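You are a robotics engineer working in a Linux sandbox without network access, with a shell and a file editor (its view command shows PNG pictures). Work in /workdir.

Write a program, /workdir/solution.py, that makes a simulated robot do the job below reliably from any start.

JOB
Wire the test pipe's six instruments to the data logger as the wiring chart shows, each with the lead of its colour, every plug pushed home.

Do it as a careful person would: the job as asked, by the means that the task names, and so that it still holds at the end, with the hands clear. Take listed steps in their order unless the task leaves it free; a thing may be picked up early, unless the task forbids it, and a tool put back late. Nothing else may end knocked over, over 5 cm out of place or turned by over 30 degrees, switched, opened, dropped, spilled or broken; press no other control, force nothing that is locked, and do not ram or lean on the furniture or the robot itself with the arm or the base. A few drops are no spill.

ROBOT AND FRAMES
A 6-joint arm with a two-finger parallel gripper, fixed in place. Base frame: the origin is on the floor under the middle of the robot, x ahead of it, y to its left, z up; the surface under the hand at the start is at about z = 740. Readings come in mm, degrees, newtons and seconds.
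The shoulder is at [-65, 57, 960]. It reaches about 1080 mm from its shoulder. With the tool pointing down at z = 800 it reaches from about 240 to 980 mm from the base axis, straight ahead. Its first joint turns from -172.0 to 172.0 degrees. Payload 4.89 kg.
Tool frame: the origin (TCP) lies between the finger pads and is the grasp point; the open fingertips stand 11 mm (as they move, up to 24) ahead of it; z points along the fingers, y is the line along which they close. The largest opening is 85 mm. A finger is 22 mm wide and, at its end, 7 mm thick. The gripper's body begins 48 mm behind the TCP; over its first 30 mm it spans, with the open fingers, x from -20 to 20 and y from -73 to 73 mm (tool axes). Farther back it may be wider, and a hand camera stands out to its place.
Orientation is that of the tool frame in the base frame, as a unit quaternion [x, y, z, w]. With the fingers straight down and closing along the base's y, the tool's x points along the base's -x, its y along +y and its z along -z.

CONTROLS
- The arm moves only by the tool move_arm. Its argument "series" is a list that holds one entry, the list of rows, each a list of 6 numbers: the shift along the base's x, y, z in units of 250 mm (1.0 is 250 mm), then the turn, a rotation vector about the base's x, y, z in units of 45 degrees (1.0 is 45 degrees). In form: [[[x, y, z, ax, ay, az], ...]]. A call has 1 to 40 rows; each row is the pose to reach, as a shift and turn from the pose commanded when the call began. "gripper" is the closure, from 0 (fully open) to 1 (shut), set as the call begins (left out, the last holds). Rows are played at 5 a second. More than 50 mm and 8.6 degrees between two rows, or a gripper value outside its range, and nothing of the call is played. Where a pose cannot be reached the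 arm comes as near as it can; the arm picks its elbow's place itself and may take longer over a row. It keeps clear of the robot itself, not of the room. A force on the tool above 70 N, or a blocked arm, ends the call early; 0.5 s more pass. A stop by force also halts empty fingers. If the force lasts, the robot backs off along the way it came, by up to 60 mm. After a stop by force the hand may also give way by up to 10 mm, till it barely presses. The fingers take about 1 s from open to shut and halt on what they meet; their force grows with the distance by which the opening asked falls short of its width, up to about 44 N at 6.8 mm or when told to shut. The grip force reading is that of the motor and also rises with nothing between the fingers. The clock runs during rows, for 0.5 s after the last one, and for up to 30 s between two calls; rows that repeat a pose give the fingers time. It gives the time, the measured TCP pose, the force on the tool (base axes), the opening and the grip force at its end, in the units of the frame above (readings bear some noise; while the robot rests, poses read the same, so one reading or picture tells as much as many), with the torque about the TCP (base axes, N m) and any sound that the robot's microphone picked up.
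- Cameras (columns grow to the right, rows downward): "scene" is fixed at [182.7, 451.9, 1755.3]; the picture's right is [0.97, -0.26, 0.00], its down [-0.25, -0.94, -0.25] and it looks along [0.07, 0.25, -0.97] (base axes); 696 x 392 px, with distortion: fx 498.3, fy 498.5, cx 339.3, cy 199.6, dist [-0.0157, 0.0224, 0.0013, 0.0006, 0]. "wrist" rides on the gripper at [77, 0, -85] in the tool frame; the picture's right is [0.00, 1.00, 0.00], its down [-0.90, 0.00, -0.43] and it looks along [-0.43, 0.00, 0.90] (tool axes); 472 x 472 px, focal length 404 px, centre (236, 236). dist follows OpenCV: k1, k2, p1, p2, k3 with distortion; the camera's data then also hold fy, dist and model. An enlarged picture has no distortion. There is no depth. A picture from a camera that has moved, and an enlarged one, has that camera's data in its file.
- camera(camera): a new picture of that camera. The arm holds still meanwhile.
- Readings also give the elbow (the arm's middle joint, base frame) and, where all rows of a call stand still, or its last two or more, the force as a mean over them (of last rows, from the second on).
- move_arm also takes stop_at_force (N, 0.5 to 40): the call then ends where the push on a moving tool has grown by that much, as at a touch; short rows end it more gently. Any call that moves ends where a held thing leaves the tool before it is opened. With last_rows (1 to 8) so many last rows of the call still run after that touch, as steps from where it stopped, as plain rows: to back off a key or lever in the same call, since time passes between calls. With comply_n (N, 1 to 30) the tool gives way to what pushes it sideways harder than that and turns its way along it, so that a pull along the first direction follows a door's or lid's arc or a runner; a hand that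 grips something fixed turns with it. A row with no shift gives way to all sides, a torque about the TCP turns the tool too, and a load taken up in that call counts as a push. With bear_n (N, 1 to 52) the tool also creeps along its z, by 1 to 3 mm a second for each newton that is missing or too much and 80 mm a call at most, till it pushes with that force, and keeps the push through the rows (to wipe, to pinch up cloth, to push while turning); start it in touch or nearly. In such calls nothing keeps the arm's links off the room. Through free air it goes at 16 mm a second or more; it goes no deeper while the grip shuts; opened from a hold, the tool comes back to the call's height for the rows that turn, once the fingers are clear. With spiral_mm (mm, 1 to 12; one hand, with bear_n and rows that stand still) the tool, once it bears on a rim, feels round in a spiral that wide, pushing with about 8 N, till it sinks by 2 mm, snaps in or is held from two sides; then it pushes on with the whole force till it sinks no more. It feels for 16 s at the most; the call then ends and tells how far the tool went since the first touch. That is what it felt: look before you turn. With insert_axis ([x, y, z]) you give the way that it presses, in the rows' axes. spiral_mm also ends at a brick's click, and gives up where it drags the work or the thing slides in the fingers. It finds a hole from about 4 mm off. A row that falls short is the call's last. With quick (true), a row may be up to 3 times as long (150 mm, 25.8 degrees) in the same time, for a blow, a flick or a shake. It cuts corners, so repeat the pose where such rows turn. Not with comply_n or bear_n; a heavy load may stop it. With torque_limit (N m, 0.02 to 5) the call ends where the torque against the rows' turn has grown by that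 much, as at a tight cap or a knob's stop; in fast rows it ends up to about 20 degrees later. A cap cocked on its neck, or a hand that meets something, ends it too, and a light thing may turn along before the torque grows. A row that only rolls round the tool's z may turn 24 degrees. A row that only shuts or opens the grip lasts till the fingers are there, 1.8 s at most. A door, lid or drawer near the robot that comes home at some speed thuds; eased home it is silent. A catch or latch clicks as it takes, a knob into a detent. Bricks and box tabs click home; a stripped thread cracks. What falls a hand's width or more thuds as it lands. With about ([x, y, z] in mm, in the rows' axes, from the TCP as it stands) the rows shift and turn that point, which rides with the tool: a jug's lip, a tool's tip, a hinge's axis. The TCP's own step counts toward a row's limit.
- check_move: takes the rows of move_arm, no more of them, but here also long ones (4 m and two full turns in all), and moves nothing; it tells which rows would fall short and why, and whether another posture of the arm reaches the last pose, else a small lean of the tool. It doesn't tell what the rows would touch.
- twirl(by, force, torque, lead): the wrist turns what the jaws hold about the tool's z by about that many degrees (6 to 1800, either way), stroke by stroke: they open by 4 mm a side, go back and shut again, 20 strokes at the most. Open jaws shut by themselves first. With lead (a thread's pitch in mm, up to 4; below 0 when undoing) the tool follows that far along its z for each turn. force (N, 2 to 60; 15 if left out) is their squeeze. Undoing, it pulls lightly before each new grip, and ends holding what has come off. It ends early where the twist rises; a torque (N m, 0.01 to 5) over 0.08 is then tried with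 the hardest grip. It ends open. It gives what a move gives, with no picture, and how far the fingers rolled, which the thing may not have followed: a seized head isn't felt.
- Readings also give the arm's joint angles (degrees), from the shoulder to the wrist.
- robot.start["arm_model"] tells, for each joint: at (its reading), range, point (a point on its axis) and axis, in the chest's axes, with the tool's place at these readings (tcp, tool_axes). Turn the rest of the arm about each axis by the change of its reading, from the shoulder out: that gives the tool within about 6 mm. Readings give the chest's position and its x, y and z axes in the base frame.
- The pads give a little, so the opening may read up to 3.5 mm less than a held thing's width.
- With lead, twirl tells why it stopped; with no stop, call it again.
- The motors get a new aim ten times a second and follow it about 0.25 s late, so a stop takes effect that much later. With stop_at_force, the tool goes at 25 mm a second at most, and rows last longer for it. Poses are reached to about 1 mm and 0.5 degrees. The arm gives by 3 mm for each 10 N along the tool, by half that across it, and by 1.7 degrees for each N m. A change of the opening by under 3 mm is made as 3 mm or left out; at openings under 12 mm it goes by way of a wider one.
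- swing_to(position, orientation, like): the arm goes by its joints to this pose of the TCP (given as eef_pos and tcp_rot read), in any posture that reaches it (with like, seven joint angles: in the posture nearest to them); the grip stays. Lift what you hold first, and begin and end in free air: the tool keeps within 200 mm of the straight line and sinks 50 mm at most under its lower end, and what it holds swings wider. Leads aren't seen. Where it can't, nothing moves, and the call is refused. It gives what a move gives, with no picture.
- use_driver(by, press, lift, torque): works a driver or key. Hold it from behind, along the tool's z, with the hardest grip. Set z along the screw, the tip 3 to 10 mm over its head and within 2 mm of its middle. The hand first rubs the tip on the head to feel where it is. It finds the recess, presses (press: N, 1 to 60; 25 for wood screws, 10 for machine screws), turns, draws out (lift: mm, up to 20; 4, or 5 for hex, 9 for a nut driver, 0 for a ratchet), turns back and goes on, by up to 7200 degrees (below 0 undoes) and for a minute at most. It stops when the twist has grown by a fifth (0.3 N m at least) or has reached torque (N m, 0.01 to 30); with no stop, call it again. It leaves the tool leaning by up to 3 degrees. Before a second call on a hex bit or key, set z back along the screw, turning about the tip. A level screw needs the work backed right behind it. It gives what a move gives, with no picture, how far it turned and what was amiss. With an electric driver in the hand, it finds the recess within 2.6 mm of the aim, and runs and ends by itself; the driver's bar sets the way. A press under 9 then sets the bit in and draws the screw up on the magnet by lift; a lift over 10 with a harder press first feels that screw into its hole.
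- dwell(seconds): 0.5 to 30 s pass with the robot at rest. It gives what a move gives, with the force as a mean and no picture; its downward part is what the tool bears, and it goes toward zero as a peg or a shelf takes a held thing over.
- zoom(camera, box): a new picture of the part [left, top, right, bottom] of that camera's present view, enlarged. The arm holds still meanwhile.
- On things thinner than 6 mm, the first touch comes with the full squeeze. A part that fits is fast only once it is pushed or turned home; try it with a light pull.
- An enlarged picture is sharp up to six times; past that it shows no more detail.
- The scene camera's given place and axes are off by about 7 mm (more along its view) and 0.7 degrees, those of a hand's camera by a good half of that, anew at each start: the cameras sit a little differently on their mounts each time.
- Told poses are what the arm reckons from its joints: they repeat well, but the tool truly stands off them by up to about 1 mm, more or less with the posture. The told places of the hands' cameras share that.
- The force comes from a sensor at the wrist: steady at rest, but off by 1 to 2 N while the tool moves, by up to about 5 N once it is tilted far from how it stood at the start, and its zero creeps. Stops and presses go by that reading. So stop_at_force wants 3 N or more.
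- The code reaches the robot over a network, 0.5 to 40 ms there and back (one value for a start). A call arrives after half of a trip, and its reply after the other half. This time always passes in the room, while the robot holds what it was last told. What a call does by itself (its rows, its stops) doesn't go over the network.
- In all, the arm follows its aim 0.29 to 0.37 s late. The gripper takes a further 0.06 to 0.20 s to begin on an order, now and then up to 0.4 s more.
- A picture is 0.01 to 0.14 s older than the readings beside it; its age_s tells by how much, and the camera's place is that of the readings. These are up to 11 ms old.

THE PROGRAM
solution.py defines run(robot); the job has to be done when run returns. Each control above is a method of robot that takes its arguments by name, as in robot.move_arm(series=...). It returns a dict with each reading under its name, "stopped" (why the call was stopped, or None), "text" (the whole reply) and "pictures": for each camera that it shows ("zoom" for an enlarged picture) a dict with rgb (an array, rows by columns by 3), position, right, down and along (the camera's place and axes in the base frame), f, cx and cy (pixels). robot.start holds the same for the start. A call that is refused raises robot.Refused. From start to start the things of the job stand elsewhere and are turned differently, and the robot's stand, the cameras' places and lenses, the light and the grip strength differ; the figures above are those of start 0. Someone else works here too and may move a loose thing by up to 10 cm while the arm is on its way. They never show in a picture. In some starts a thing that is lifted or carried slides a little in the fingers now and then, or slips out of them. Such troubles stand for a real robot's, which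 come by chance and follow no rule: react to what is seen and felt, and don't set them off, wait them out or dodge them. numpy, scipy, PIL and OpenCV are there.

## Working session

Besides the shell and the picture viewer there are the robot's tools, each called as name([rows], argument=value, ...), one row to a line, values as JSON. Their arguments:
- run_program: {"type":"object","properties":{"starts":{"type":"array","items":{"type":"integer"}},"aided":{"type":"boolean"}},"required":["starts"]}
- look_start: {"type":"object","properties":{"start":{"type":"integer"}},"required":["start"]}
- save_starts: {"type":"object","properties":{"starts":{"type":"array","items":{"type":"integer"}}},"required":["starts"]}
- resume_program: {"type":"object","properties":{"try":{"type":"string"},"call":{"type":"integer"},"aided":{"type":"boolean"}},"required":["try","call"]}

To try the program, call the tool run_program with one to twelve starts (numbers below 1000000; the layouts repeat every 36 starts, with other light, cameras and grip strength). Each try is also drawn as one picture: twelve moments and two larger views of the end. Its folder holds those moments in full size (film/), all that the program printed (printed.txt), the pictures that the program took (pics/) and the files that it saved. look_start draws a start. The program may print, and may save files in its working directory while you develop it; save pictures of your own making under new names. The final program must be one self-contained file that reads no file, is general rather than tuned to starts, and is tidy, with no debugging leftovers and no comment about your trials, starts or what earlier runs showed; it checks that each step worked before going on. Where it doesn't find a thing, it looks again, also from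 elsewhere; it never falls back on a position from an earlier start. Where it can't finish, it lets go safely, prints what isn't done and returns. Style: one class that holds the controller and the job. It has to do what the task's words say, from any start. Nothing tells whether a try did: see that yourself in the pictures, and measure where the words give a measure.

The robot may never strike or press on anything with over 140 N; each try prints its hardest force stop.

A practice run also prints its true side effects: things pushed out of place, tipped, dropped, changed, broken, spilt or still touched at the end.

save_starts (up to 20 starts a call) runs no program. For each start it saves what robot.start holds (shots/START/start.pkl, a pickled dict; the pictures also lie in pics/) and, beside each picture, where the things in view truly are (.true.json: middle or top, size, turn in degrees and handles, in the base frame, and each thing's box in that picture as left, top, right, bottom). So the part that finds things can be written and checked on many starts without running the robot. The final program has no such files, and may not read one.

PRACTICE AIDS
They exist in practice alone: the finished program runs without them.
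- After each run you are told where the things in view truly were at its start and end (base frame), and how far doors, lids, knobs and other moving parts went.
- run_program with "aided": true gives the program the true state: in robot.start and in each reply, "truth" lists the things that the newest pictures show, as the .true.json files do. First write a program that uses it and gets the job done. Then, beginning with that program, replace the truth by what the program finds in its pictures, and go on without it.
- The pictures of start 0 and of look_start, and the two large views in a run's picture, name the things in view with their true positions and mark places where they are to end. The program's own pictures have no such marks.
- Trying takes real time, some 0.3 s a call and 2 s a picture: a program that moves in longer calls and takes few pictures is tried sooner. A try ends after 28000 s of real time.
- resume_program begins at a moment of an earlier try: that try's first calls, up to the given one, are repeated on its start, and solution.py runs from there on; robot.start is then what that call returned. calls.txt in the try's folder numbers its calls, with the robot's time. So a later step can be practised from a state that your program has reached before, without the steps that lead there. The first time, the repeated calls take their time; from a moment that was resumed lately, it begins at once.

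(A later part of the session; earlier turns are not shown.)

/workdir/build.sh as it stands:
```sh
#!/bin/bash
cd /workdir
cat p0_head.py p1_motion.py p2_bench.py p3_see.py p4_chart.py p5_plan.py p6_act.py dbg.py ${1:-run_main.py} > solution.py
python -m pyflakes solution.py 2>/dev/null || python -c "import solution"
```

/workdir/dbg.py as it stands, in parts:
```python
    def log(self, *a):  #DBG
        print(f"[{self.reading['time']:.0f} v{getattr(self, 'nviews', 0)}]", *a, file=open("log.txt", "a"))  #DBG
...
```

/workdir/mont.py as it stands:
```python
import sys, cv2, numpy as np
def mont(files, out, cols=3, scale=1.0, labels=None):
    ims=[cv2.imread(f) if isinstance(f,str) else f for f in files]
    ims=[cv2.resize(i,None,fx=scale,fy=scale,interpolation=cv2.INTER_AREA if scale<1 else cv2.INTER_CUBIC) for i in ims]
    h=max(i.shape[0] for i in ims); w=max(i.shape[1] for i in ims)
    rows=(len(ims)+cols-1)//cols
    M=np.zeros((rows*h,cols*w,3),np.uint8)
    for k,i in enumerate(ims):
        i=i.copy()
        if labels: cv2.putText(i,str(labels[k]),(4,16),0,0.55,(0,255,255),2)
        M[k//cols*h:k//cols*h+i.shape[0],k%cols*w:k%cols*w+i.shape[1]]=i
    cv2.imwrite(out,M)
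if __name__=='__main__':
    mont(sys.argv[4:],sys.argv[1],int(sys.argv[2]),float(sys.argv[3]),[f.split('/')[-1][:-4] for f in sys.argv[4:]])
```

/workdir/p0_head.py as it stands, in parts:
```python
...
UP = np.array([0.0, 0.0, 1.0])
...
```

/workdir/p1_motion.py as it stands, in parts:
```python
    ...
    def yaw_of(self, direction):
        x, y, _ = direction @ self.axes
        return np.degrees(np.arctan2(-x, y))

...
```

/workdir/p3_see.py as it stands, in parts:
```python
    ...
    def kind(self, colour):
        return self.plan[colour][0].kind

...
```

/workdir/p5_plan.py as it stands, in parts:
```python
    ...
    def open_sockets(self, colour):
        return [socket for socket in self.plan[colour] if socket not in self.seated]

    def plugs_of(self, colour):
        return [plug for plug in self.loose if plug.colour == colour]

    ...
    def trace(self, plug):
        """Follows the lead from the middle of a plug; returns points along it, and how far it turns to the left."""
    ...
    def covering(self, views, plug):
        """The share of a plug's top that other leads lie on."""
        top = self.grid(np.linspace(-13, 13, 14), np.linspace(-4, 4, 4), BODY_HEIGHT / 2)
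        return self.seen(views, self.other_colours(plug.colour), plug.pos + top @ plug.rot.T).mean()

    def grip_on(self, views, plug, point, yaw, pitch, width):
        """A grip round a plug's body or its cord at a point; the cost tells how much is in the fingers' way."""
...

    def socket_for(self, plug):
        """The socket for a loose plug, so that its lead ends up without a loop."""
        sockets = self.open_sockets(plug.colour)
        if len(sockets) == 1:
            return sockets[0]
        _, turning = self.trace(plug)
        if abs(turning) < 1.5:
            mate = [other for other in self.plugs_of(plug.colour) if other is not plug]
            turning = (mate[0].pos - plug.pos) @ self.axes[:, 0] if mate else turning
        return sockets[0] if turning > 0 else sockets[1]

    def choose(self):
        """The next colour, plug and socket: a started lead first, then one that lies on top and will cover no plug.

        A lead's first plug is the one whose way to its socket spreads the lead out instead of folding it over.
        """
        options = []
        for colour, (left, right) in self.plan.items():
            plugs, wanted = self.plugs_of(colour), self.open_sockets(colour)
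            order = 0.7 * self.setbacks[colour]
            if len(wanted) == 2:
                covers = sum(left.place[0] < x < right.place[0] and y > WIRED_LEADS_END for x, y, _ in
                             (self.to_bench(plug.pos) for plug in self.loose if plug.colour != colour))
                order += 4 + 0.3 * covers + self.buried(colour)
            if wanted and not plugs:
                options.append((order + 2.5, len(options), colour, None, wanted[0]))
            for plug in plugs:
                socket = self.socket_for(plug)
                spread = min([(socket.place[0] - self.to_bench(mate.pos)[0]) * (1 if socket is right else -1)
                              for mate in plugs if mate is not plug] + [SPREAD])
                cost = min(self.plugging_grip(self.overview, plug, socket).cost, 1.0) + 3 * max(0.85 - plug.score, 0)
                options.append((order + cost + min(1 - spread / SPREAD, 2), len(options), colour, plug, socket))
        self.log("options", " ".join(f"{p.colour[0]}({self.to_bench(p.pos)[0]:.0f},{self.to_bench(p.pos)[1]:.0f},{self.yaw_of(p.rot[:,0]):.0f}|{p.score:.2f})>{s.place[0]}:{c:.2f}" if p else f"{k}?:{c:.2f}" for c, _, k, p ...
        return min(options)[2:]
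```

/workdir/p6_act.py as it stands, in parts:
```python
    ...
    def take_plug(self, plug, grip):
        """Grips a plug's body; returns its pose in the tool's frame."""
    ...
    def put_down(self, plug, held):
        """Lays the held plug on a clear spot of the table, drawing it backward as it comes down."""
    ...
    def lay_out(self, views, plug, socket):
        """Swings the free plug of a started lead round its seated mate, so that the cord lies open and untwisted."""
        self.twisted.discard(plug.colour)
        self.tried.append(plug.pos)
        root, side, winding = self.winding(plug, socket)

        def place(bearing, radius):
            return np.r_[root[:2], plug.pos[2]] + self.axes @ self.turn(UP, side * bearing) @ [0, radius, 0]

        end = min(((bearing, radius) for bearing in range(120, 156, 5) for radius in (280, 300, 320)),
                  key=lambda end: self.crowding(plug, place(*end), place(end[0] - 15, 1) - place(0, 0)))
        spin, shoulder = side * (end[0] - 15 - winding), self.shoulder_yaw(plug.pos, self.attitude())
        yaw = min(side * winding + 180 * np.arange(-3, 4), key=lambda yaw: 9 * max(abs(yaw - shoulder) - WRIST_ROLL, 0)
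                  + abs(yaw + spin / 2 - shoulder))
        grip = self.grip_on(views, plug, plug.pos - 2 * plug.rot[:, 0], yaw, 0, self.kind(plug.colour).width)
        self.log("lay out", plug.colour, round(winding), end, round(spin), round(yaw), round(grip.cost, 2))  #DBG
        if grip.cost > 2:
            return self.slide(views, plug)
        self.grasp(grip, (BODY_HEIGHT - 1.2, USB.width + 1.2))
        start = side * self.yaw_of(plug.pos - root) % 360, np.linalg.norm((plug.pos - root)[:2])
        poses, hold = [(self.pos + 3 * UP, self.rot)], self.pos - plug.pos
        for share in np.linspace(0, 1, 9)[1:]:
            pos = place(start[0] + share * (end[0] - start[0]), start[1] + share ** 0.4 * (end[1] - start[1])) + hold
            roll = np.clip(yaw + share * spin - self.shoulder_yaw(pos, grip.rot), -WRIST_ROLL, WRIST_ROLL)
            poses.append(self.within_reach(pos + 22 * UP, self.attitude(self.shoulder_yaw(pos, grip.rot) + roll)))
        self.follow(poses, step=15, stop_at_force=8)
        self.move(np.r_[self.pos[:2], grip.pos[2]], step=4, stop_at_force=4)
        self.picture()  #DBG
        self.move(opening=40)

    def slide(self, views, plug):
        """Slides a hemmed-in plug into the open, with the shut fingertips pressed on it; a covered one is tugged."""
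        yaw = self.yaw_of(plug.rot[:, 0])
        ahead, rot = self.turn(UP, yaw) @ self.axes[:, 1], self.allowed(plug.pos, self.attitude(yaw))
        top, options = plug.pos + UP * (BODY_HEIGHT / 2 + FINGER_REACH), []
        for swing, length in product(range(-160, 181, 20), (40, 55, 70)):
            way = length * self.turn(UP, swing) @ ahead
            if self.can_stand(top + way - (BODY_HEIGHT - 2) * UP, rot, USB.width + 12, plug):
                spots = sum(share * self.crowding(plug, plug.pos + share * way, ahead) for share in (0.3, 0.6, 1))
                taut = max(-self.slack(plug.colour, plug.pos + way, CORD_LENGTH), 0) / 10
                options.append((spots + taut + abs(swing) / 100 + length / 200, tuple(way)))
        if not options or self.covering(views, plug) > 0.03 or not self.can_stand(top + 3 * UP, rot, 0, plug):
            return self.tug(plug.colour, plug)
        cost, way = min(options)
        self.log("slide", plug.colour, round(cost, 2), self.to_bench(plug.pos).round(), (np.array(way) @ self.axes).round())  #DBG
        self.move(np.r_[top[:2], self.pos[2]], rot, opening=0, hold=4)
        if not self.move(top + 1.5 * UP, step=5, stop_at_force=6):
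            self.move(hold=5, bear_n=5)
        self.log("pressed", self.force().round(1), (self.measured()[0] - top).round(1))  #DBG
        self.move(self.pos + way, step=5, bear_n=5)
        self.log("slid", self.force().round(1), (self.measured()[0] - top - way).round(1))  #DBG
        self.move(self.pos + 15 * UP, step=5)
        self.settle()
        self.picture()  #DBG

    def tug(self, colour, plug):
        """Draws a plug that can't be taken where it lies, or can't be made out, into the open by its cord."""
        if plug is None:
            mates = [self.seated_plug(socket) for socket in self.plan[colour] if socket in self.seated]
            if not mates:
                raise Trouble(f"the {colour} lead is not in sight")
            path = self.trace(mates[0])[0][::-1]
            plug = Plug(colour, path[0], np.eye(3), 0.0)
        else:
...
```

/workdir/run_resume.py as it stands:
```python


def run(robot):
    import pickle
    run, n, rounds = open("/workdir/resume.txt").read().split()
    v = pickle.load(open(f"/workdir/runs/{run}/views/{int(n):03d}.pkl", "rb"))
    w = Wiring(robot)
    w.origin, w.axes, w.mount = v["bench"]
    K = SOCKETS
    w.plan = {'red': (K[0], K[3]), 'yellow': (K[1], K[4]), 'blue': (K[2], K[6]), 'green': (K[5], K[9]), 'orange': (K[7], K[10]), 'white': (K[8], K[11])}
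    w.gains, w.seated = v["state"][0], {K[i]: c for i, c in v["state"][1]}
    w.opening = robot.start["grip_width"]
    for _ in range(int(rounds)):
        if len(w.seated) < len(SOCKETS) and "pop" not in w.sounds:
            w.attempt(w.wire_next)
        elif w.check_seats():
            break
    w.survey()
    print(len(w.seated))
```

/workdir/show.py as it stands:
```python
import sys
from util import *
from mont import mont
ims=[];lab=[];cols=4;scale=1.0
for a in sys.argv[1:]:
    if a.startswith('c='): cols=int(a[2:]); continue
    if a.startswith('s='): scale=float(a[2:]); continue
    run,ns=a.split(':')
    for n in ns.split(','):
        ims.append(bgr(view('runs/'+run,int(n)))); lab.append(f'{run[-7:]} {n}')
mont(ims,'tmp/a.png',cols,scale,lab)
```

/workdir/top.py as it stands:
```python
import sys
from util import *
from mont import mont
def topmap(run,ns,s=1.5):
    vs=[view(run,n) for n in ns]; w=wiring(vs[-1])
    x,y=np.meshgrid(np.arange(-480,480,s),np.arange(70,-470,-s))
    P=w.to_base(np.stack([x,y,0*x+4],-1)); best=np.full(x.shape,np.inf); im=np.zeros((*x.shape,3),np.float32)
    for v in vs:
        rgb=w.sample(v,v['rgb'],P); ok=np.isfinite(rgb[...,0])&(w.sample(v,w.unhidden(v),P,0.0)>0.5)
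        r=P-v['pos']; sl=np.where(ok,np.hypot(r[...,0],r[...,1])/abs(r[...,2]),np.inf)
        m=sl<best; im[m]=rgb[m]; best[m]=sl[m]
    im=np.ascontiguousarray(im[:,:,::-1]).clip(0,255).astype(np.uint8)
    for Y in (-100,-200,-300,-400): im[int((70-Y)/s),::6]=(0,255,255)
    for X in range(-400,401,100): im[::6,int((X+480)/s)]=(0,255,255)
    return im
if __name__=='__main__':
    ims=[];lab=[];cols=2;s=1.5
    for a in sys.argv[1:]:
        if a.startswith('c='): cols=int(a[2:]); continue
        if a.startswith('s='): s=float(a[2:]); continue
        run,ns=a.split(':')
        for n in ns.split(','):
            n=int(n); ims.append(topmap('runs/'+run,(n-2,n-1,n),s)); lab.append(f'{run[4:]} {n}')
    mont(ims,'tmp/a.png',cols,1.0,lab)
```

```bash
cd /workdir && ls runs | tail -5; cat runs/02[56]_*/printed.txt; python show.py 027_start34:5,6,11,12,28,29,34,35 c=4 s=0.7; tail -25 runs/027_start34/calls.txt | cut -c1-200 >/dev/null; grep -n "bear" runs/027_start34/calls.txt | cut -c1-250
```

```text
024_start9
024_start91
025_start91
026_start27
027_start34
start (np.float64(96.23139529176352), np.float64(480.3294462907096)) [97.1, -6.3, 0.0, 108.1, 101.8, 89.9, 97.0]
would fall short: row 10, 11, 12, 13, 14, 15, 16, 17, 18, 19, 20, 21, 22, 23, 24, 25, 26, 27, 28, 29, 30, 31, 32, 33 (row 10: the arm would meet the robot's body; short by 11.0 mm and 0.0 degrees; no clear posture reaches the last pose from here; it does with the tool turned by [-14.0, -5.0, 0.0] degrees about the base axes)
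['stopped', 'text', 'would fall short', 'pictures']
110 470 30 first bad 545 [100. 517.] the arm would meet the robot's body
110 470 10 first bad 470 [101. 563.] the arm would meet the robot's body
110 368 -15 first bad 365 [101. 512.] the arm would meet the robot's body
110 300 45 first bad 500 [101. 292.] the arm would meet the robot's body
110 310 0 first bad 425 [101. 450.] the arm would meet the robot's body
110 140 0 first bad 335 [102. 263.] the arm would meet the robot's body
110 30 0 first bad 260 [ 90. 134.] the arm would meet the robot's body
90 470 30 first bad 500 [107. 489.] the arm would meet the robot's body
90 470 10 first bad 425 [107. 538.] the arm would meet the robot's body
90 368 -15 first bad 320 [108. 485.] the arm would meet the robot's body
90 300 45 first bad 470 [107. 267.] the arm would meet the robot's body
90 310 0 first bad 380 [108. 419.] the arm would meet the robot's body
90 140 0 first bad 305 [108. 238.] the arm would meet the robot's body
90 30 0 first bad 260 [ 90. 134.] the arm would meet the robot's body
70 470 30 first bad 500 [107. 489.] the arm would meet the robot's body
70 470 10 first bad 425 [107. 538.] the arm would meet the robot's body
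70 368 -15 first bad 320 [108. 485.] the arm would meet the robot's body
70 300 45 first bad 455 [110. 255.] the arm would meet the robot's body
70 310 0 first bad 380 [108. 419.] the arm would meet the robot's body
70 140 0 first bad 290 [112. 226.] the arm would meet the robot's body
70 30 0 first bad 260 [ 90. 134.] the arm would meet the robot's body
45 470 30 first bad 245 [157. 418.] the arm can't take that pose from this posture
45 470 10 every row is in reach
45 368 -15 every row is in reach
45 300 45 first bad 290 [178. 194.] the arm can't take that pose from this posture
45 310 0 every row is in reach
45 140 0 every row is in reach
45 30 0 first bad 260 [ 90. 134.] the arm would meet the robot's body
20 470 30 first bad 680 [ 81. 613.] the arm would meet the robot's body
20 470 10 first bad 680 [ 71. 706.] the arm would meet the robot's body
20 368 -15 first bad 680 [ 54. 754.] the arm would meet the robot's body
20 300 45 first bad 680 [ 76. 457.] the arm would meet the robot's body
20 310 0 first bad 680 [ 65. 657.] the arm would meet the robot's body
20 140 0 first bad 680 [ 58. 590.] the arm would meet the robot's body
20 30 0 first bad 680 [ 49. 569.] the arm would meet the robot's body
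0 470 30 first bad 680 [ 81. 613.] the arm would meet the robot's body
0 470 10 first bad 680 [ 71. 706.] the arm would meet the robot's body
0 368 -15 first bad 680 [ 54. 754.] the arm would meet the robot's body
0 300 45 first bad 680 [ 76. 457.] the arm would meet the robot's body
0 310 0 first bad 680 [ 65. 657.] the arm would meet the robot's body
0 140 0 first bad 680 [ 58. 590.] the arm would meet the robot's body
0 30 0 first bad 680 [ 49. 569.] the arm would meet the robot's body
-25 470 30 first bad 680 [ 81. 613.] the arm would meet the robot's body
-25 470 10 first bad 680 [ 71. 706.] the arm would meet the robot's body
-25 368 -15 first bad 680 [ 54. 754.] the arm would meet the robot's body
-25 300 45 first bad 680 [ 76. 457.] the arm would meet the robot's body
-25 310 0 first bad 680 [ 65. 657.] the arm would meet the robot's body
-25 140 0 first bad 680 [ 58. 590.] the arm would meet the robot's body
-25 30 0 first bad 680 [ 49. 569.] the arm would meet the robot's body
plug [ 300.4 -239.9    6.5] -84.8
None [-0.2 -0.5  3.2] [ 0.3 -0.4 -0.9]
   [ 0.8 -2.2  3. ] [ 9.5  1.1 -0.8]
   [-0.2 -2.1  3.4] [20.1  1.7 -0.7]
   [ 0.6 -1.8  2.7] [29.5  2.8 -0.7]
expected [ 297.6 -210.     6.5]
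plug [ 297.3 -212.4    6.5] -83.6
None [-0.1  1.3  5.3] [-0.7  0.1 -0.8]
   [-0.3  2.5  4.2] [-3.9 -1.2 -0.8]
   [-1.9  2.8  5.4] [-9.2 -0.9 -0.7]
   [-0.9  2.7  4.6] [-13.8  -1.8  -0.8]
expected [ 299.  -227.3    6.5]
plug [ 299.5 -225.6    6.5] -85.2
None [-0.   0.5  0.6] [-0.4  0.  -0.7]
   [-0.8  0.1 -0.2] [ 0.5 -6.4 -0.6]
   [-0.3  0.5 -0.8] [  0.8 -13.   -0.7]
   [-0.8 -0.1  0.1] [  1.4 -19.2  -0.5]
expected [ 319.4 -224.     6.5]
plug [ 299.8 -225.5    6.5] -85.7
None [0.  0.4 0.7] [-0.5 -0.4 -0.4]
   [-0.3 -0.3 -0.5] [ 4.9  7.  -0.7]
   [ 0.4 -0.1  0.3] [ 9.  14.  -0.5]
   [ 0.4 -0.4 -0.3] [13.3 21.1 -0.5]
expected [ 278.8 -212.     6.5]
plug [ 299.8 -225.4    6.5] -85.8
```

View /workdir/tmp/a.png

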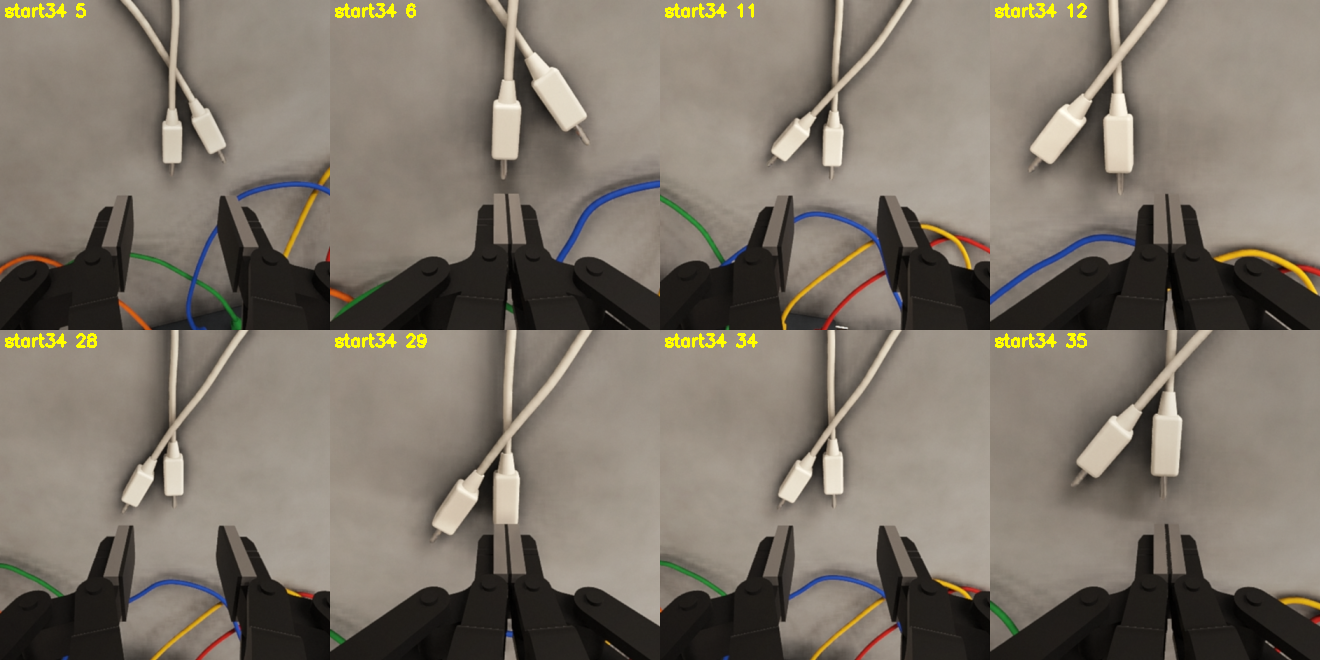

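```bash
cd /workdir && grep -n "passed its" runs/024_start34/log.txt | cut -c1-200; python - <<'E'
s=open('p6_act.py').read()
a=s.index("    def slide(self"); b=s.index("    def tug(self")
s=s[:a]+'''    def free(self, views, plug):
        """Moves a hemmed-in plug into the open by whatever part of it can be pinched, or else by its cord."""
        yaw, width, grips = self.yaw_of(plug.rot[:, 0]), self.kind(plug.colour).width, []
        for back, aside, up in product(range(-20, 21, 5), (0, -3, 3), (0, 6.7)):
            grip = self.grip_on(views, plug, plug.pos + plug.rot @ (-back, aside, 0) + up * UP, yaw, 0, width)
            grips.append(grip._replace(cost=grip.cost + 0.015 * abs(back) + 0.03 * abs(aside) + 0.02 * up))
        grip = min(grips, key=lambda grip: grip.cost)
        self.log("free", plug.colour, round(grip.cost, 2), ((grip.pos - plug.pos) @ plug.rot).round(1), round(self.covering(views, plug), 2))  #DBG
        if grip.cost > 1.5 or self.covering(views, plug) > 0.03:
            return self.tug(plug.colour, plug)
        self.put_down(plug, self.take_plug(plug, grip))

'''+s[b:]
s=s.replace("self.slide(views, plug)","self.free(views, plug)")
open('p6_act.py','w').write(s)
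E
echo "024_start34 136 5" > resume.txt; ./build.sh run_resume.py
```

```text
(no output)
```

resume_program(try="024_start34", call=651)

```text
start 34: the program ran to its end; ended at 1261 s after 149 calls; force stops 0; side effects: none; picture: runs/028_start34/film.png
truly, at the start (base frame, mm): red lead middle [567.0, 382.0, 743.0]; red plug middle [641.0, 467.0, 746.0], turned -58.0 degrees; red plug middle [672.0, 410.0, 746.0], turned -56.0 degrees; yellow lead middle [560.0, 107.0, 743.0]; yellow plug middle [637.0, 185.0, 746.0], turned -56.0 degrees; yellow plug middle [673.0, 132.0, 746.0], turned -56.0 degrees; blue lead middle [498.0, 300.0, 743.0]; blue plug middle [617.0, 287.0, 746.0], turned -110.0 degrees; blue plug middle [581.0, 243.0, 746.0], turned -101.0 degrees; green lead middle [575.0, -257.0, 743.0]; green plug middle [680.0, -216.0, 746.0], turned -85.0 degrees; green plug middle [686.0, -280.0, 746.0], turned -85.0 degrees; orange lead middle [523.0, 19.0, 743.0]; orange plug middle [618.0, 83.0, 746.0], turned -71.0 degrees; orange plug middle [630.0, 25.0, 746.0], turned -69.0 degrees; white lead middle [550.0, 12.0, 747.0]
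truly, at the end (base frame, mm): red lead middle [631.0, 314.0, 763.0]; red plug middle [731.0, 410.0, 789.0], turned -90.0 degrees; red plug middle [716.0, 210.0, 776.0], turned -90.0 degrees; yellow lead middle [628.0, 268.0, 762.0]; yellow plug middle [733.0, 350.0, 789.0], turned -90.0 degrees; yellow plug middle [718.0, 170.0, 776.0], turned -90.0 degrees; blue lead middle [630.0, 194.0, 764.0]; blue plug middle [732.0, 290.0, 789.0], turned -90.0 degrees; blue plug middle [718.0, 90.0, 776.0], turned -90.0 degrees; green lead middle [633.0, 21.0, 764.0]; green plug middle [717.0, 130.0, 776.0], turned -90.0 degrees; green plug middle [733.0, -70.0, 789.0], turned -90.0 degrees; orange lead middle [628.0, -46.0, 762.0]; orange plug middle [716.0, 50.0, 776.0], turned -90.0 degrees; orange plug middle [731.0, -130.0, 789.0], turned -90.0 degrees; white lead middle [629.0, -203.0, 767.0]
setback: the fingers met something on the way down
11
```

```bash
cd /workdir && cut -c1-200 runs/028_start34/log.txt | grep -v "push\|held\|places"
```

```text
[1057 v3] options w(-58,-214,7|0.98)>300:5.00 w(-32,-216,-24|0.98)>100:7.00
[1064 v5] inspect white [ -58.  -212.3    7.4] [95.9 -3.1 -0.6] 1.0 1.0
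[1064 v5] blocked inf
[1064 v5] free white 0.24 [10.   3.  19.4] 0.0
[1070 v5] grasp [ -62.4 -202.2   25.8] 0.24 [-1.2  0.8  0.7] [-1.   0.7  1. ] 13.2 31.8
[1070 v5] put down [ -81. -220.    6.]
[1096 v9] options w(-81,-222,-2|0.98)>300:4.71 w(-32,-231,-36|0.98)>100:6.71
[1104 v11] inspect white [ -81.7 -220.1    6.7] [89.9 -3.  -1. ] 1.0 1.0
[1111 v11] grasp [ -81.8 -223.7   26.4] 0.02 [-2.2  0.8  1. ] [-1.8  0.7  1.1] 12.8 31.3
[1134 v12] jut 5.3
[1139 v12] enter (0, 0) 4.0 [-0.4 -2. ] [ 0.5 -5.9 -3.1]
[1144 v12] SEATED white outlet temperature False
[1150 v13] seat outlet temperature [ 1.1  -0.02  0.01] 0.94
[1160 v16] options w(244,-42,70|0.82)>100:1.08
[1168 v18] inspect white [244.  -40.8   6.9] [158.6   5.9  -1. ] 1.0 0.98
[1168 v18] blocked inf
[1168 v18] free white inf [17.5 -0.4 24.1] 0.0
[1168 v18] tug white 0.72 16 [328. -83.   5.] 34 0 [ 57. -85.   0.]
[1178 v19]   call: stopped in row 17: the force on the tool changed b None [-1.1  0.7  1.4]
[1179 v19] grasp [316.7 -86.9  25.2] 0.46 [-1.1  0.7  1.4] [-1.2  0.7  1. ] 3.2 31.4
[1180 v19]   call: stopped in row 6: the force on the tool changed by None [3.2 2.1 1.5]
[1180 v19] tugged [3.2 2.1 1.5] 2.8
[1195 v23] options w(274,-14,38|0.98)>100:1.70
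[1204 v25] inspect white [273.5 -13.3   8.6] [124.9  11.6  -1. ] 1.0 0.68
[1204 v25] blocked inf
[1204 v25] free white inf [15.7 -0.4 20.9] 0.0
[1204 v25] tug white 0.57 12 [316. -70.   9.] 29 0 [ 49. -89.   0.]
[1214 v26]   call: stopped in row 17: the force on the tool changed b None [-1.2  0.6  2. ]
[1214 v26] TROUBLE the fingers met something on the way down
[1226 v29] options w(275,-10,31|0.99)>100:2.40
[1235 v31] inspect white [274.9  -8.9   6.8] [120.1   6.2  -1.2] 1.0 0.97
[1235 v31] blocked inf
[1235 v31] free white inf [17.4 -0.5 24.2] 0.0
[1235 v31] tug white 0.94 11 [310. -65.   7.] 24 0 [ 41. -93.   0.]
[1244 v32]   call: stopped in row 17: the force on the tool changed b None [-1.4  1.1  2.8]
[1246 v32] grasp [309.7 -65.1  25.3] 3.49 [-1.4  1.1  2.8] [-1.6  0.9  1.8] 2.8 31.8
[1247 v32]   call: stopped in row 6: the force on the tool changed by None [2.8 1.7 1.1]
[1247 v32] tugged [2.8 1.7 1.1] 2.8
```

```bash
cd /workdir && python show.py 028_start34:13,14,18,19,20,25,26,32 c=4 s=0.7; cp tmp/a.png tmp/b.png; python top.py 028_start34:9,16,23,29 s=1.5 c=2
```

```text
(no output)
```

View /workdir/tmp/a.png

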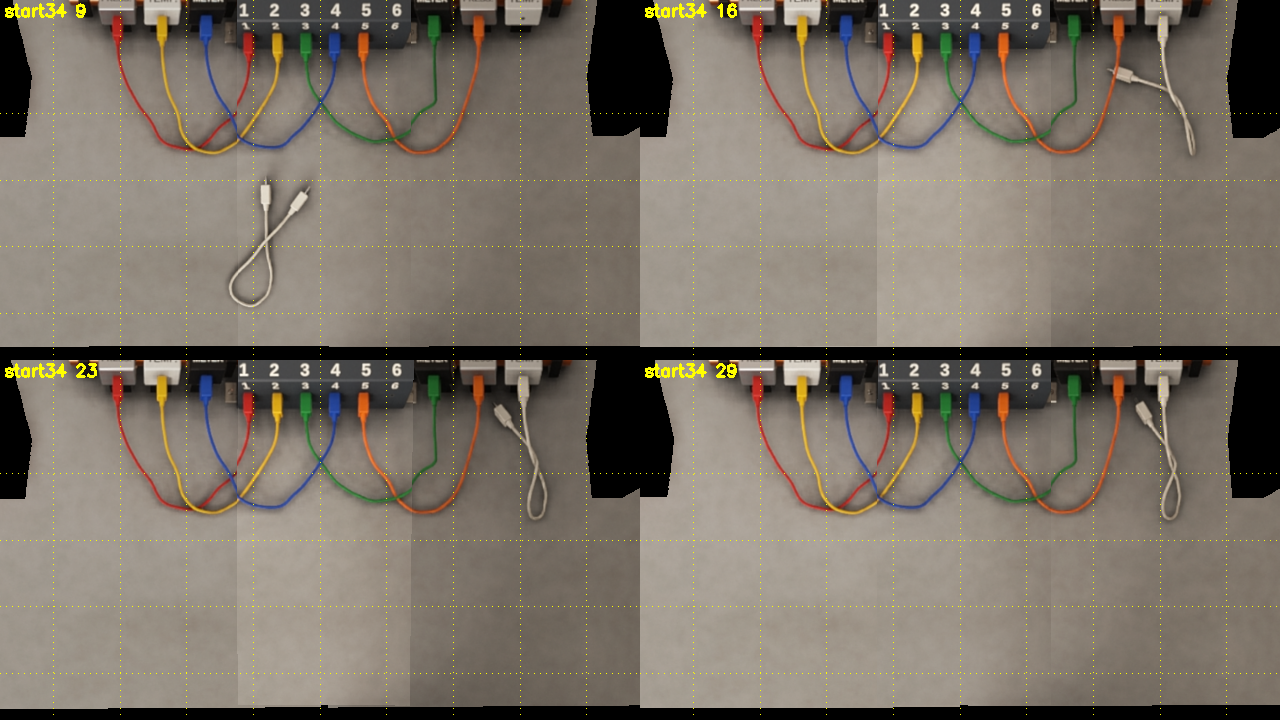

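View /workdir/tmp/b.png

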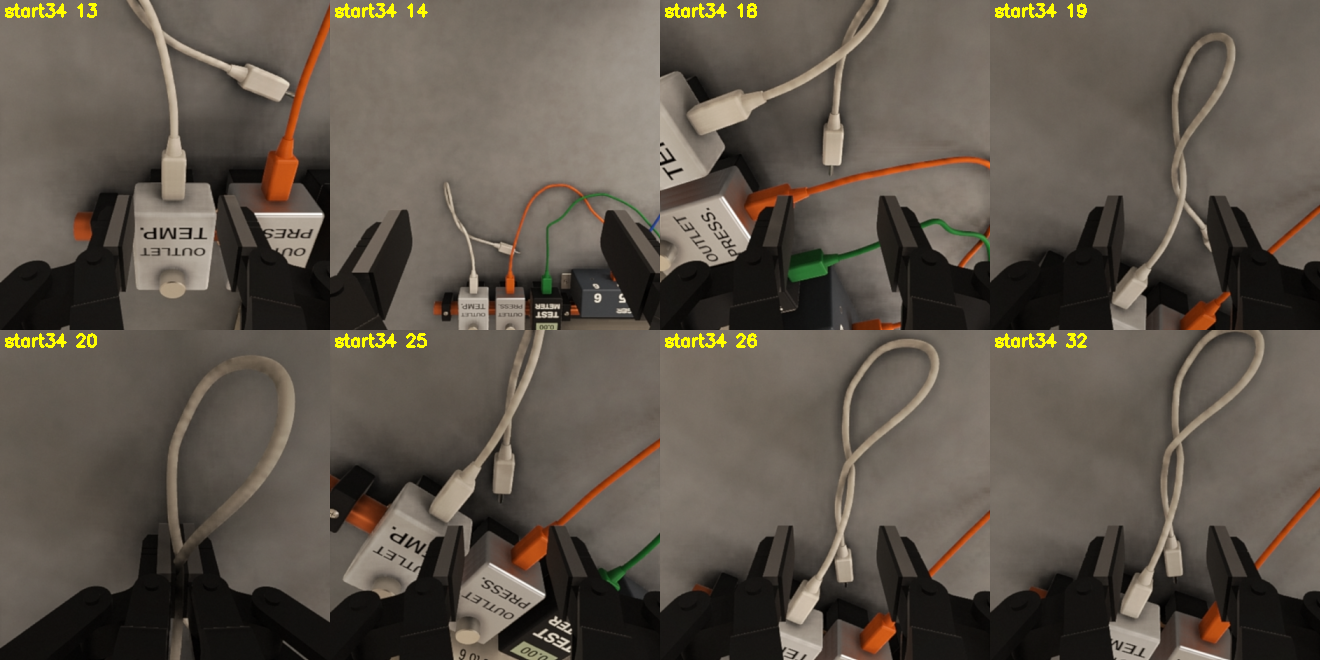

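```bash
cd /workdir && python - <<'E'
s=open('p5_plan.py').read()
a=s.index("    def socket_for(self"); b=s.index("    def choose(self")
s=s[:a]+'''    def socket_for(self, plug):
        """The socket for a loose plug, so that it is neither carried round its mate nor puts a loop in the cord."""
        sockets = self.open_sockets(plug.colour)
        if len(sockets) == 1:
            return sockets[0]
        _, turning = self.trace(plug)
        for mate in self.plugs_of(plug.colour):
            common = plug.rot[:, 0] + mate.rot[:, 0]
            if mate is not plug and np.linalg.norm(common) > 1.5:
                turning = (mate.pos - plug.pos) @ np.cross(common, UP)
            elif mate is not plug and abs(turning) < 1.5:
                turning = (mate.pos - plug.pos) @ self.axes[:, 0]
        return sockets[0] if turning > 0 else sockets[1]

'''+s[b:]
open('p5_plan.py','w').write(s)
E
echo "024_start34 136 5" > resume.txt; ./build.sh run_resume.py
```

```text
(no output)
```

resume_program(try="024_start34", call=651)

```text
start 34: the program ran to its end; ended at 1280 s after 172 calls; force stops 0; side effects: none; picture: runs/029_start34/film.png
truly, at the start (base frame, mm): red lead middle [567.0, 382.0, 743.0]; red plug middle [641.0, 467.0, 746.0], turned -58.0 degrees; red plug middle [672.0, 410.0, 746.0], turned -56.0 degrees; yellow lead middle [560.0, 107.0, 743.0]; yellow plug middle [637.0, 185.0, 746.0], turned -56.0 degrees; yellow plug middle [673.0, 132.0, 746.0], turned -56.0 degrees; blue lead middle [498.0, 300.0, 743.0]; blue plug middle [617.0, 287.0, 746.0], turned -110.0 degrees; blue plug middle [581.0, 243.0, 746.0], turned -101.0 degrees; green lead middle [575.0, -257.0, 743.0]; green plug middle [680.0, -216.0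, 746.0], turned -85.0 degrees; green plug middle [686.0, -280.0, 746.0], turned -85.0 degrees; orange lead middle [523.0, 19.0, 743.0]; orange plug middle [618.0, 83.0, 746.0], turned -71.0 degrees; orange plug middle [630.0, 25.0, 746.0], turned -69.0 degrees; white lead middle [550.0, 12.0, 747.0]
truly, at the end (base frame, mm): red lead middle [631.0, 314.0, 763.0]; red plug middle [731.0, 410.0, 789.0], turned -90.0 degrees; red plug middle [716.0, 210.0, 776.0], turned -90.0 degrees; yellow lead middle [628.0, 268.0, 762.0]; yellow plug middle [733.0, 350.0, 789.0], turned -90.0 degrees; yellow plug middle [718.0, 170.0, 776.0], turned -90.0 degrees; blue lead middle [630.0, 194.0, 765.0]; blue plug middle [732.0, 290.0, 789.0], turned -90.0 degrees; blue plug middle [718.0, 90.0, 776.0], turned -90.0 degrees; green lead middle [633.0, 21.0, 764.0]; green plug middle [717.0, 130.0, 776.0], turned -90.0 degrees; green plug middle [733.0, -70.0, 789.0], turned -90.0 degrees; orange lead middle [628.0, -44.0, 762.0]; orange plug middle [716.0, 50.0, 776.0], turned -90.0 degrees; orange plug middle [731.0, -130.0, 789.0], turned -91.0 degrees; white lead middle [649.0, -92.0, 780.0]
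12
```

```bash
cd /workdir && cut -c1-200 runs/029_start34/log.txt | grep -v "push\|held\|places"
```

```text
[1057 v3] options w(-32,-216,-23|0.98)>300:5.00 w(-58,-214,6|0.98)>100:7.00
[1064 v5] inspect white [ -32.2 -214.1    6.8] [66.8  0.8 -0.7] 1.0 1.0
[1064 v5] blocked inf
[1064 v5] free white 0.28 [10.  -0.  25.6] 0.0
[1071 v5] grasp [ -28.7 -204.4   32.6] 0.28 [-1.4  1.1  1.4] [-1.3  1.   1.6] 13.2 31.8
[1071 v5] put down [ -13. -220.    6.]
[1075 v5]   call: stopped in row 7: the force on the tool changed by None [-0.8  0.9  2.7]
[1078 v5]   call: stopped in row 5: the force on the tool changed by None [-1.2  0.5  1.8]
[1094 v9] options w(-53,-207,-15|0.93)>300:5.70 w(-70,-211,7|0.90)>100:7.70
[1102 v11] inspect white [ -52.4 -206.6    7.5] [73.4  2.5 -0.7] 0.87 0.87
[1102 v11] blocked inf
[1102 v11] free white 0.52 [20.  -3.  25.6] 0.0
[1108 v11] grasp [ -43.9 -187.3   32.1] 0.52 [-1.   0.1  1.3] [-1.   0.2  1.4] 13.2 31.6
[1108 v11] put down [ -30. -200.    6.]
[1119 v11]   call: stopped in row 2: the force on the tool changed by None [-0.6  1.2  2.1]
[1134 v15] options w(-30,-201,-3|0.98)>300:6.40 w(-65,-201,33|0.97)>100:7.42
[1141 v17] inspect white [ -30.5 -199.1    5.7] [86.5  0.7 -0.4] 1.0 1.0
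[1147 v17] grasp [ -28.  -203.3   26.7] 0.13 [-1.5  0.8  0.9] [-1.5  0.9  0.8] 12.8 31.7
[1168 v18] jut 5.0
[1173 v18] enter (0, 0) 4.6 [-0.6  0.2] [-2.3 -7.2  1.6]
[1177 v18] SEATED white outlet temperature False
[1182 v19] seat outlet temperature [ 0.82 -0.27  0.02] 0.92
[1194 v22] options w(188,-157,115|0.96)>100:0.48
[1202 v24] inspect white [ 188.2 -156.7    5.3] [-154.1    0.2    1.1] 0.95 0.94
[1208 v24] grasp [ 191.8 -154.2   30.5] 0.63 [ 0.1 -0.1  1.8] [-0.2  0.1  2.4] 12.8 31.5
[1220 v25] jut 5.6
[1225 v25] enter (0, 0) 5.1 [-0.3  0.4] [-0.1 -6.   1.4]
[1230 v25] SEATED white port 6 False
[1236 v26] seat port 6 [-0.32 -0.04  0.02] 1.0
[1240 v27] seat inlet pressure [0.73 0.05 0.03] 1.0
[1243 v28] seat inlet temperature [ 0.9  -0.22  0.01] 1.0
[1247 v29] seat reference meter [ 0.1  -0.11  0.02] 1.0
[1250 v30] seat port 1 [-0.65 -0.04  0.  ] 1.0
[1253 v31] seat port 2 [-0.19 -0.27 -0.01] 1.0
[1255 v32] seat port 3 [-0.63 -0.06  0.02] 1.0
[1257 v33] seat port 4 [-0.33 -0.39  0.01] 1.0
[1260 v34] seat port 5 [-0.59 -0.17  0.01] 1.0
[1262 v35] seat port 6 [-0.28 -0.05  0.02] 0.98
[1264 v36] seat test meter [ 0.17 -0.47  0.01] 0.95
[1267 v37] seat outlet pressure [ 0.61 -0.53  0.03] 1.0
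[1269 v38] seat outlet temperature [ 0.63 -0.32  0.03] 0.95
```

```bash
cd /workdir && python show.py 029_start34:5,6,11,12,24,26,38,40 c=4 s=0.7; cp tmp/a.png tmp/b.png; python top.py 029_start34:9,15,22,41 s=1.5 c=2; python -c "
from PIL import Image
a=Image.open('tmp/a.png');b=Image.open('tmp/b.png');c=Image.new('RGB',(1320,a.height+b.height));c.paste(a,(0,0));c.paste(b,(0,a.height));c.save('tmp/a.png')"
```

```text
(no output)
```

View /workdir/tmp/a.png

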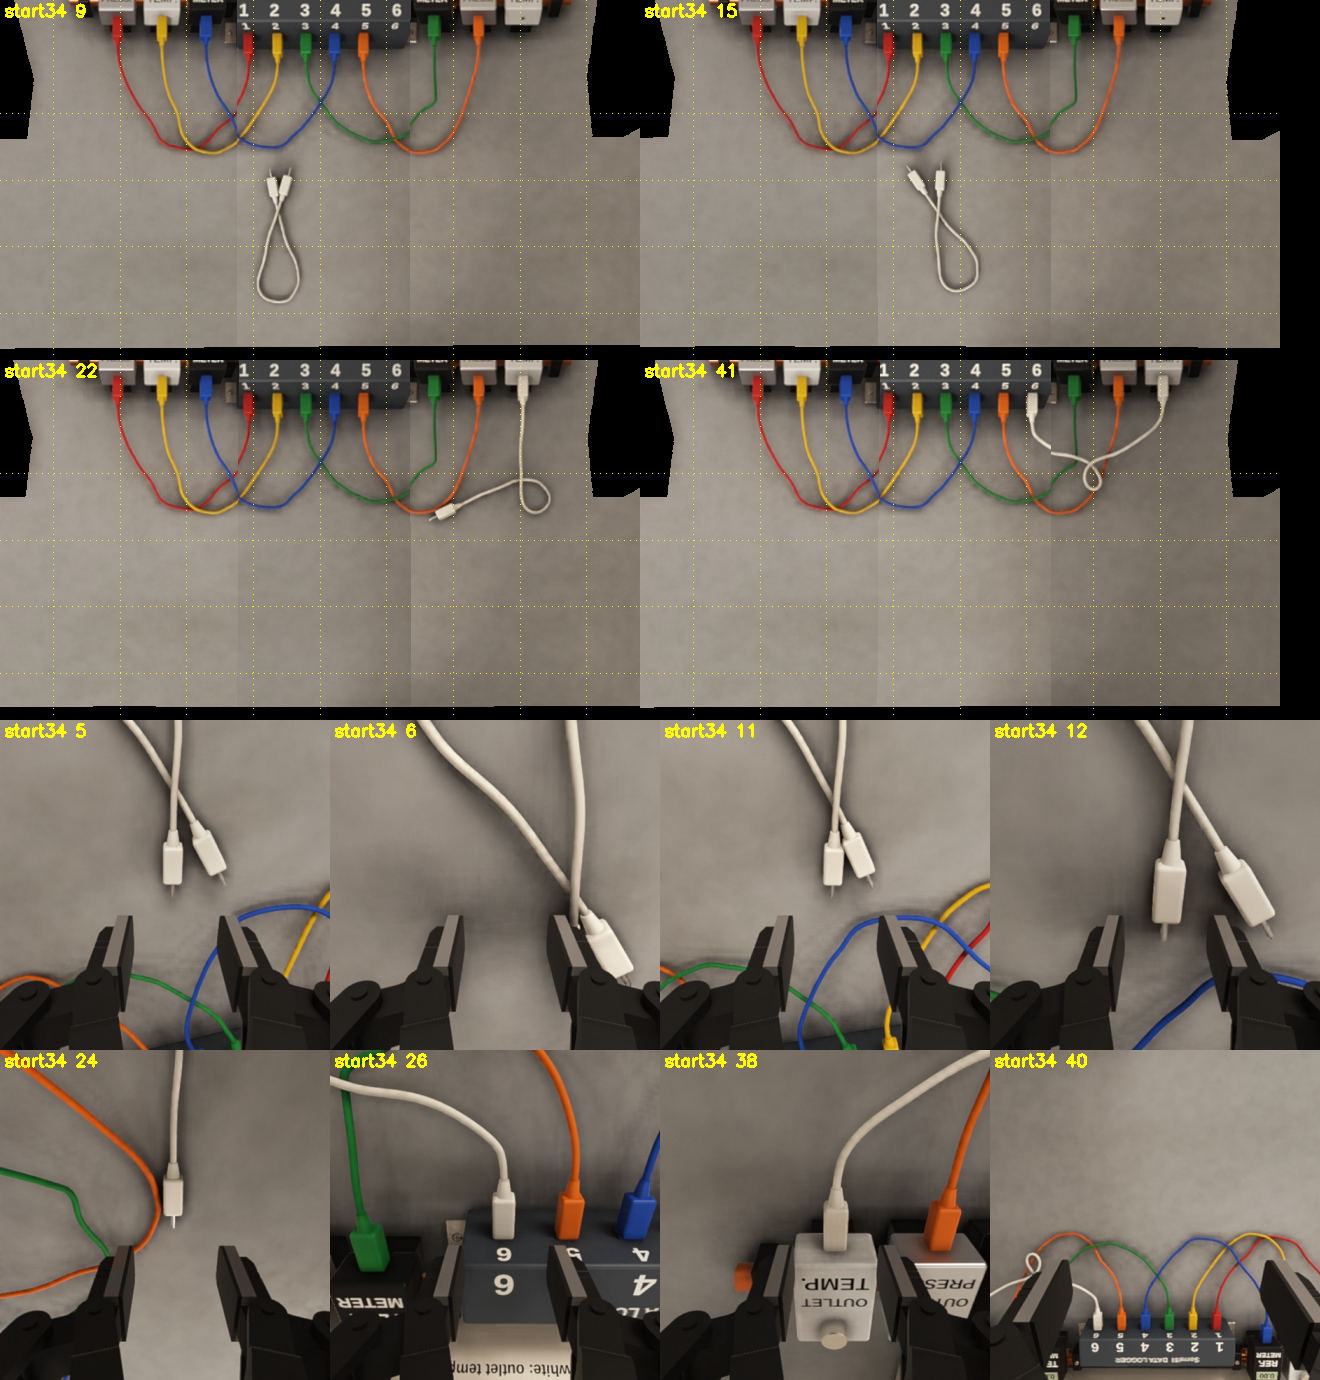

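```bash
cd /workdir && awk '$2>1063 && $2<1085' runs/029_start34/calls.txt | cut -c1-200; ls runs/029_start34/film | head -20
```

```text
666 1063.5 s dwell
667 1064.5 s dwell
668 1064.5 s camera
669 1065.9 s move_arm
670 1069.5 s move_arm
671 1070.7 s move_arm
672 1072.7 s move_arm
673 1074.8 s move_arm
674 1076.9 s move_arm
675 1078.4 s move_arm
676 1079.8 s move_arm
677 1079.8 s camera
678 1080.7 s move_arm
679 1082.3 s move_arm
00_1048s.png
01_1048s.png
02_1107s.png
03_1107s.png
04_1107s.png
05_1168s.png
06_1168s.png
07_1230s.png
08_1230s.png
09_1230s.png
10_1280s.png
11_1280s.png
```

```bash
cd /workdir && grep -h "left the tool" runs/029_start34/log.txt runs/028_start34/log.txt| cut -c1-200; for b in 013 015 020 024; do for d in runs/${b}_*; do n=$(grep -c "call: stopped in row [0-9]*: the held" $d/log.txt); [ $n -gt 0 ] && echo -n "$d:$n "; done; done; echo
```

```text
[1073 v5]   call: stopped in row 5: the held thing left the tool; th None [-1.6  0.6  0.8]
runs/015_start15:1 runs/015_start34:2 runs/024_start2:1 
```

```bash
cd /workdir && echo "024_start27 91 9" > resume.txt; ./build.sh run_resume.py
```

```text
(no output)
```

resume_program(try="024_start27", call=441)

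```text
start 27: the program ran to its end; ended at 1152 s after 271 calls; force stops 0; side effects: none; picture: runs/030_start27/film.png
truly, at the start (base frame, mm): red lead middle [425.0, 526.0, 743.0]; red plug middle [536.0, 518.0, 746.0], turned -111.0 degrees; red plug middle [513.0, 459.0, 746.0], turned -111.0 degrees; yellow lead middle [492.0, 224.0, 744.0]; yellow plug middle [604.0, 224.0, 746.0], turned -106.0 degrees; yellow plug middle [587.0, 162.0, 746.0], turned -107.0 degrees; blue lead middle [466.0, 293.0, 744.0]; blue plug middle [570.0, 342.0, 746.0], turned -78.0 degrees; blue plug middle [573.0, 282.0, 746.0], turned -79.0 degrees; green lead middle [570.0, -103.0, 744.0]; green plug middle [684.0, -98.0, 747.0], turned -105.0 degrees; green plug middle [667.0, -160.0, 746.0], turned -105.0 degrees; orange lead middle [581.0, 234.0, 744.0]; orange plug middle [687.0, 263.0, 746.0], turned -92.0 degrees; orange plug middle [687.0, 200.0, 746.0], turned -92.0 degrees; white lead middle [566.0, -58.0, 744.0]
truly, at the end (base frame, mm): red lead middle [631.0, 414.0, 763.0]; red plug middle [730.0, 510.0, 789.0], turned -90.0 degrees; red plug middle [716.0, 310.0, 776.0], turned -90.0 degrees; yellow lead middle [627.0, 361.0, 762.0]; yellow plug middle [733.0, 450.0, 789.0], turned -89.0 degrees; blue lead middle [631.0, 294.0, 764.0]; blue plug middle [732.0, 391.0, 789.0], turned -90.0 degrees; blue plug middle [717.0, 190.0, 776.0], turned -90.0 degrees; green lead middle [630.0, 128.0, 766.0]; green plug middle [733.0, 31.0, 789.0], turned -90.0 degrees; orange lead middle [628.0, 56.0, 762.0]; orange plug middle [716.0, 150.0, 776.0], turned -90.0 degrees; orange plug middle [731.0, -30.0, 789.0], turned -90.0 degrees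; white lead middle [631.0, 10.0, 764.0]; white plug middle [718.0, 110.0, 776.0], turned -90.0 degrees; white plug middle [733.0, -89.0, 789.0], turned -91.0 degrees
12
```

```bash
cd /workdir && cut -c1-200 runs/030_start27/log.txt | grep -v "] push\|] held\|places\|] seat \|] jut"
```

```text
[730 v3] options g(295,-243,-11|0.97)>-20:5.70 g(343,-196,1|0.97)>180:6.60 w(247,-242,26|0.86)>100:7.90 w(263,-237,39|0.85)>300:8.49
[740 v5] inspect green [ 295.9 -241.1    6.4] [80.   6.4  1.5] 0.88 0.89
[740 v5] blocked inf
[740 v5] free green 0.22 [12.6  0.6 21.1] 0.0
[747 v5] grasp [ 298.5 -226.5   25.9] 0.22 [-0.5 -0.4  0.9] [-0.6 -0.7  0.9] 15.3 43.9
[747 v5] put down [ 336. -240.    6.]
[755 v5]   call: stopped in row 11: the force on the tool changed b None [-0.9  0.3  2.2]
[758 v5]   call: stopped in row 3: the force on the tool changed by None [-0.1 -0.2  2.3]
[773 v9] options w(246,-243,25|0.90)>100:6.30 g(325,-239,-5|0.92)>-20:6.45 w(263,-236,40|0.84)>300:6.92 g(344,-221,12|0.96)>180:8.45
[784 v11] inspect white [ 248.6 -241.8    6.3] [115.7   2.1   1.5] 0.77 0.77
[784 v11] blocked inf
[784 v11] free white inf [20.   0.  22.5] 0.0
[784 v11] tug white 0.31 7 [ 265. -281.    6.] 22 0 [ 18. -44.   0.]
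[792 v12]   call: stopped in row 17: the force on the tool changed b None [-0.3  0.5  1.2]
[794 v12] grasp [ 266.4 -279.7   24.1] 0.4 [-0.3  0.5  1.2] [-0.7  0.4  1. ] 2.4 44.3
[797 v12] tugged [-0.7  0.   1. ] 2.4
[811 v16] options w(261,-284,21|0.97)>100:6.42 g(325,-240,-5|0.92)>-20:6.75 w(264,-236,40|0.97)>300:6.83 g(345,-221,12|0.96)>180:8.75
[820 v18] inspect white [ 261.4 -283.1    5.6] [111.9   1.1   0.5] 0.9 0.9
[827 v18] grasp [ 263.3 -287.3   27.7] 0.42 [-0.5 -0.7  1.6] [-0.8 -0.2  1.9] 13.3 43.8
[850 v19] enter (0, 0) 4.3 [0.1 0.2] [  1.4 -10.6   4.2]
[855 v19] SEATED white port 6 False
[873 v23] options w(310,-176,-66|0.96)>300:1.00 g(289,-199,-90|0.97)>-20:5.70 g(331,-225,-63|0.96)>180:6.56
[882 v25] inspect white [ 311.4 -174.9    5.4] [22.9 -0.1  0.4] 0.94 0.98
[882 v25] blocked inf
[882 v25] free white 0.16 [10.   0.  19.4] 0.0
[889 v25] grasp [ 320.2 -170.8   26. ] 0.16 [-0.9 -0.3  1.4] [-0.9 -0.3  1.6] 12.9 44.0
[889 v25] put down [ 311. -160.    6.]
[917 v29] options w(308,-155,-37|0.97)>300:0.71 g(319,-204,-98|0.95)>-20:6.35 g(330,-225,-72|0.95)>180:8.35
[926 v31] inspect white [ 309.8 -154.4    5.5] [53.   0.4  3.6] 1.0 1.0
[933 v31] grasp [ 306.6 -157.4   27. ] 0.02 [-0.3  0.   1.4] [-0.4  0.   1.4] 12.9 44.0
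[948 v32] enter (0, 0) 4.2 [0.5 0.4] [ 2.9 -6.5  1.7]
[953 v32] SEATED white outlet temperature False
[969 v36] draw green 0.5 [ 178. -200.    2.] 50 241
[981 v37] grasp [ 178.3 -198.7   24.2] 0.4 [-1.7  0.6  3.5] [-0.9 -0.3  3.9] 3.1 43.1
[991 v37] drawn [ 244. -384.   41.] [-1.  -0.8  0.2] 2.7
[1006 v40] draw green 0.0 [ 202. -373.    2.] 49 242
[1018 v41]   call: stopped in row 17: the force on the tool changed b None [-0.7 -0.5  3.5]
[1019 v41] grasp [ 203.  -372.3   24. ] 0.4 [-0.7 -0.5  3.5] [-0.8  0.2  1.9] 3.1 44.1
[1022 v41] drawn [ 244. -387.   41.] [-0.6  0.2  0.3] 3.1
[1038 v44] options g(216,-220,-16|0.98)>-20:4.71 g(380,-259,-49|0.98)>180:5.99
[1045 v46] inspect green [ 218.1 -218.4    4.8] [74.9  1.1  0.9] 0.98 0.98
[1052 v46] grasp [ 216.3 -222.7   27.1] 0.02 [-1.2 -0.3  0.9] [-1.2 -0.2  1. ] 15.3 43.4
[1076 v47] enter (0, 0) 4.8 [0.1 0.6] [ 0.5 -7.1  2.6]
[1080 v47] SEATED green port 3 False
[1100 v51] options g(213,-218,-99|0.98)>180:0.19
[1108 v53] inspect green [ 216.2 -217.1    5.9] [-10.3   1.9  -0.7] 0.98 0.98
[1114 v53] grasp [ 211.7 -215.8   26.7] 0.42 [-0.9 -0.4  1. ] [-0.6 -0.2  1. ] 15.3 43.7
[1133 v54] enter (0, 0) 4.2 [-0.   0.3] [ 1.8 -7.2  2.8]
[1136 v54] SEATED green test meter False
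```

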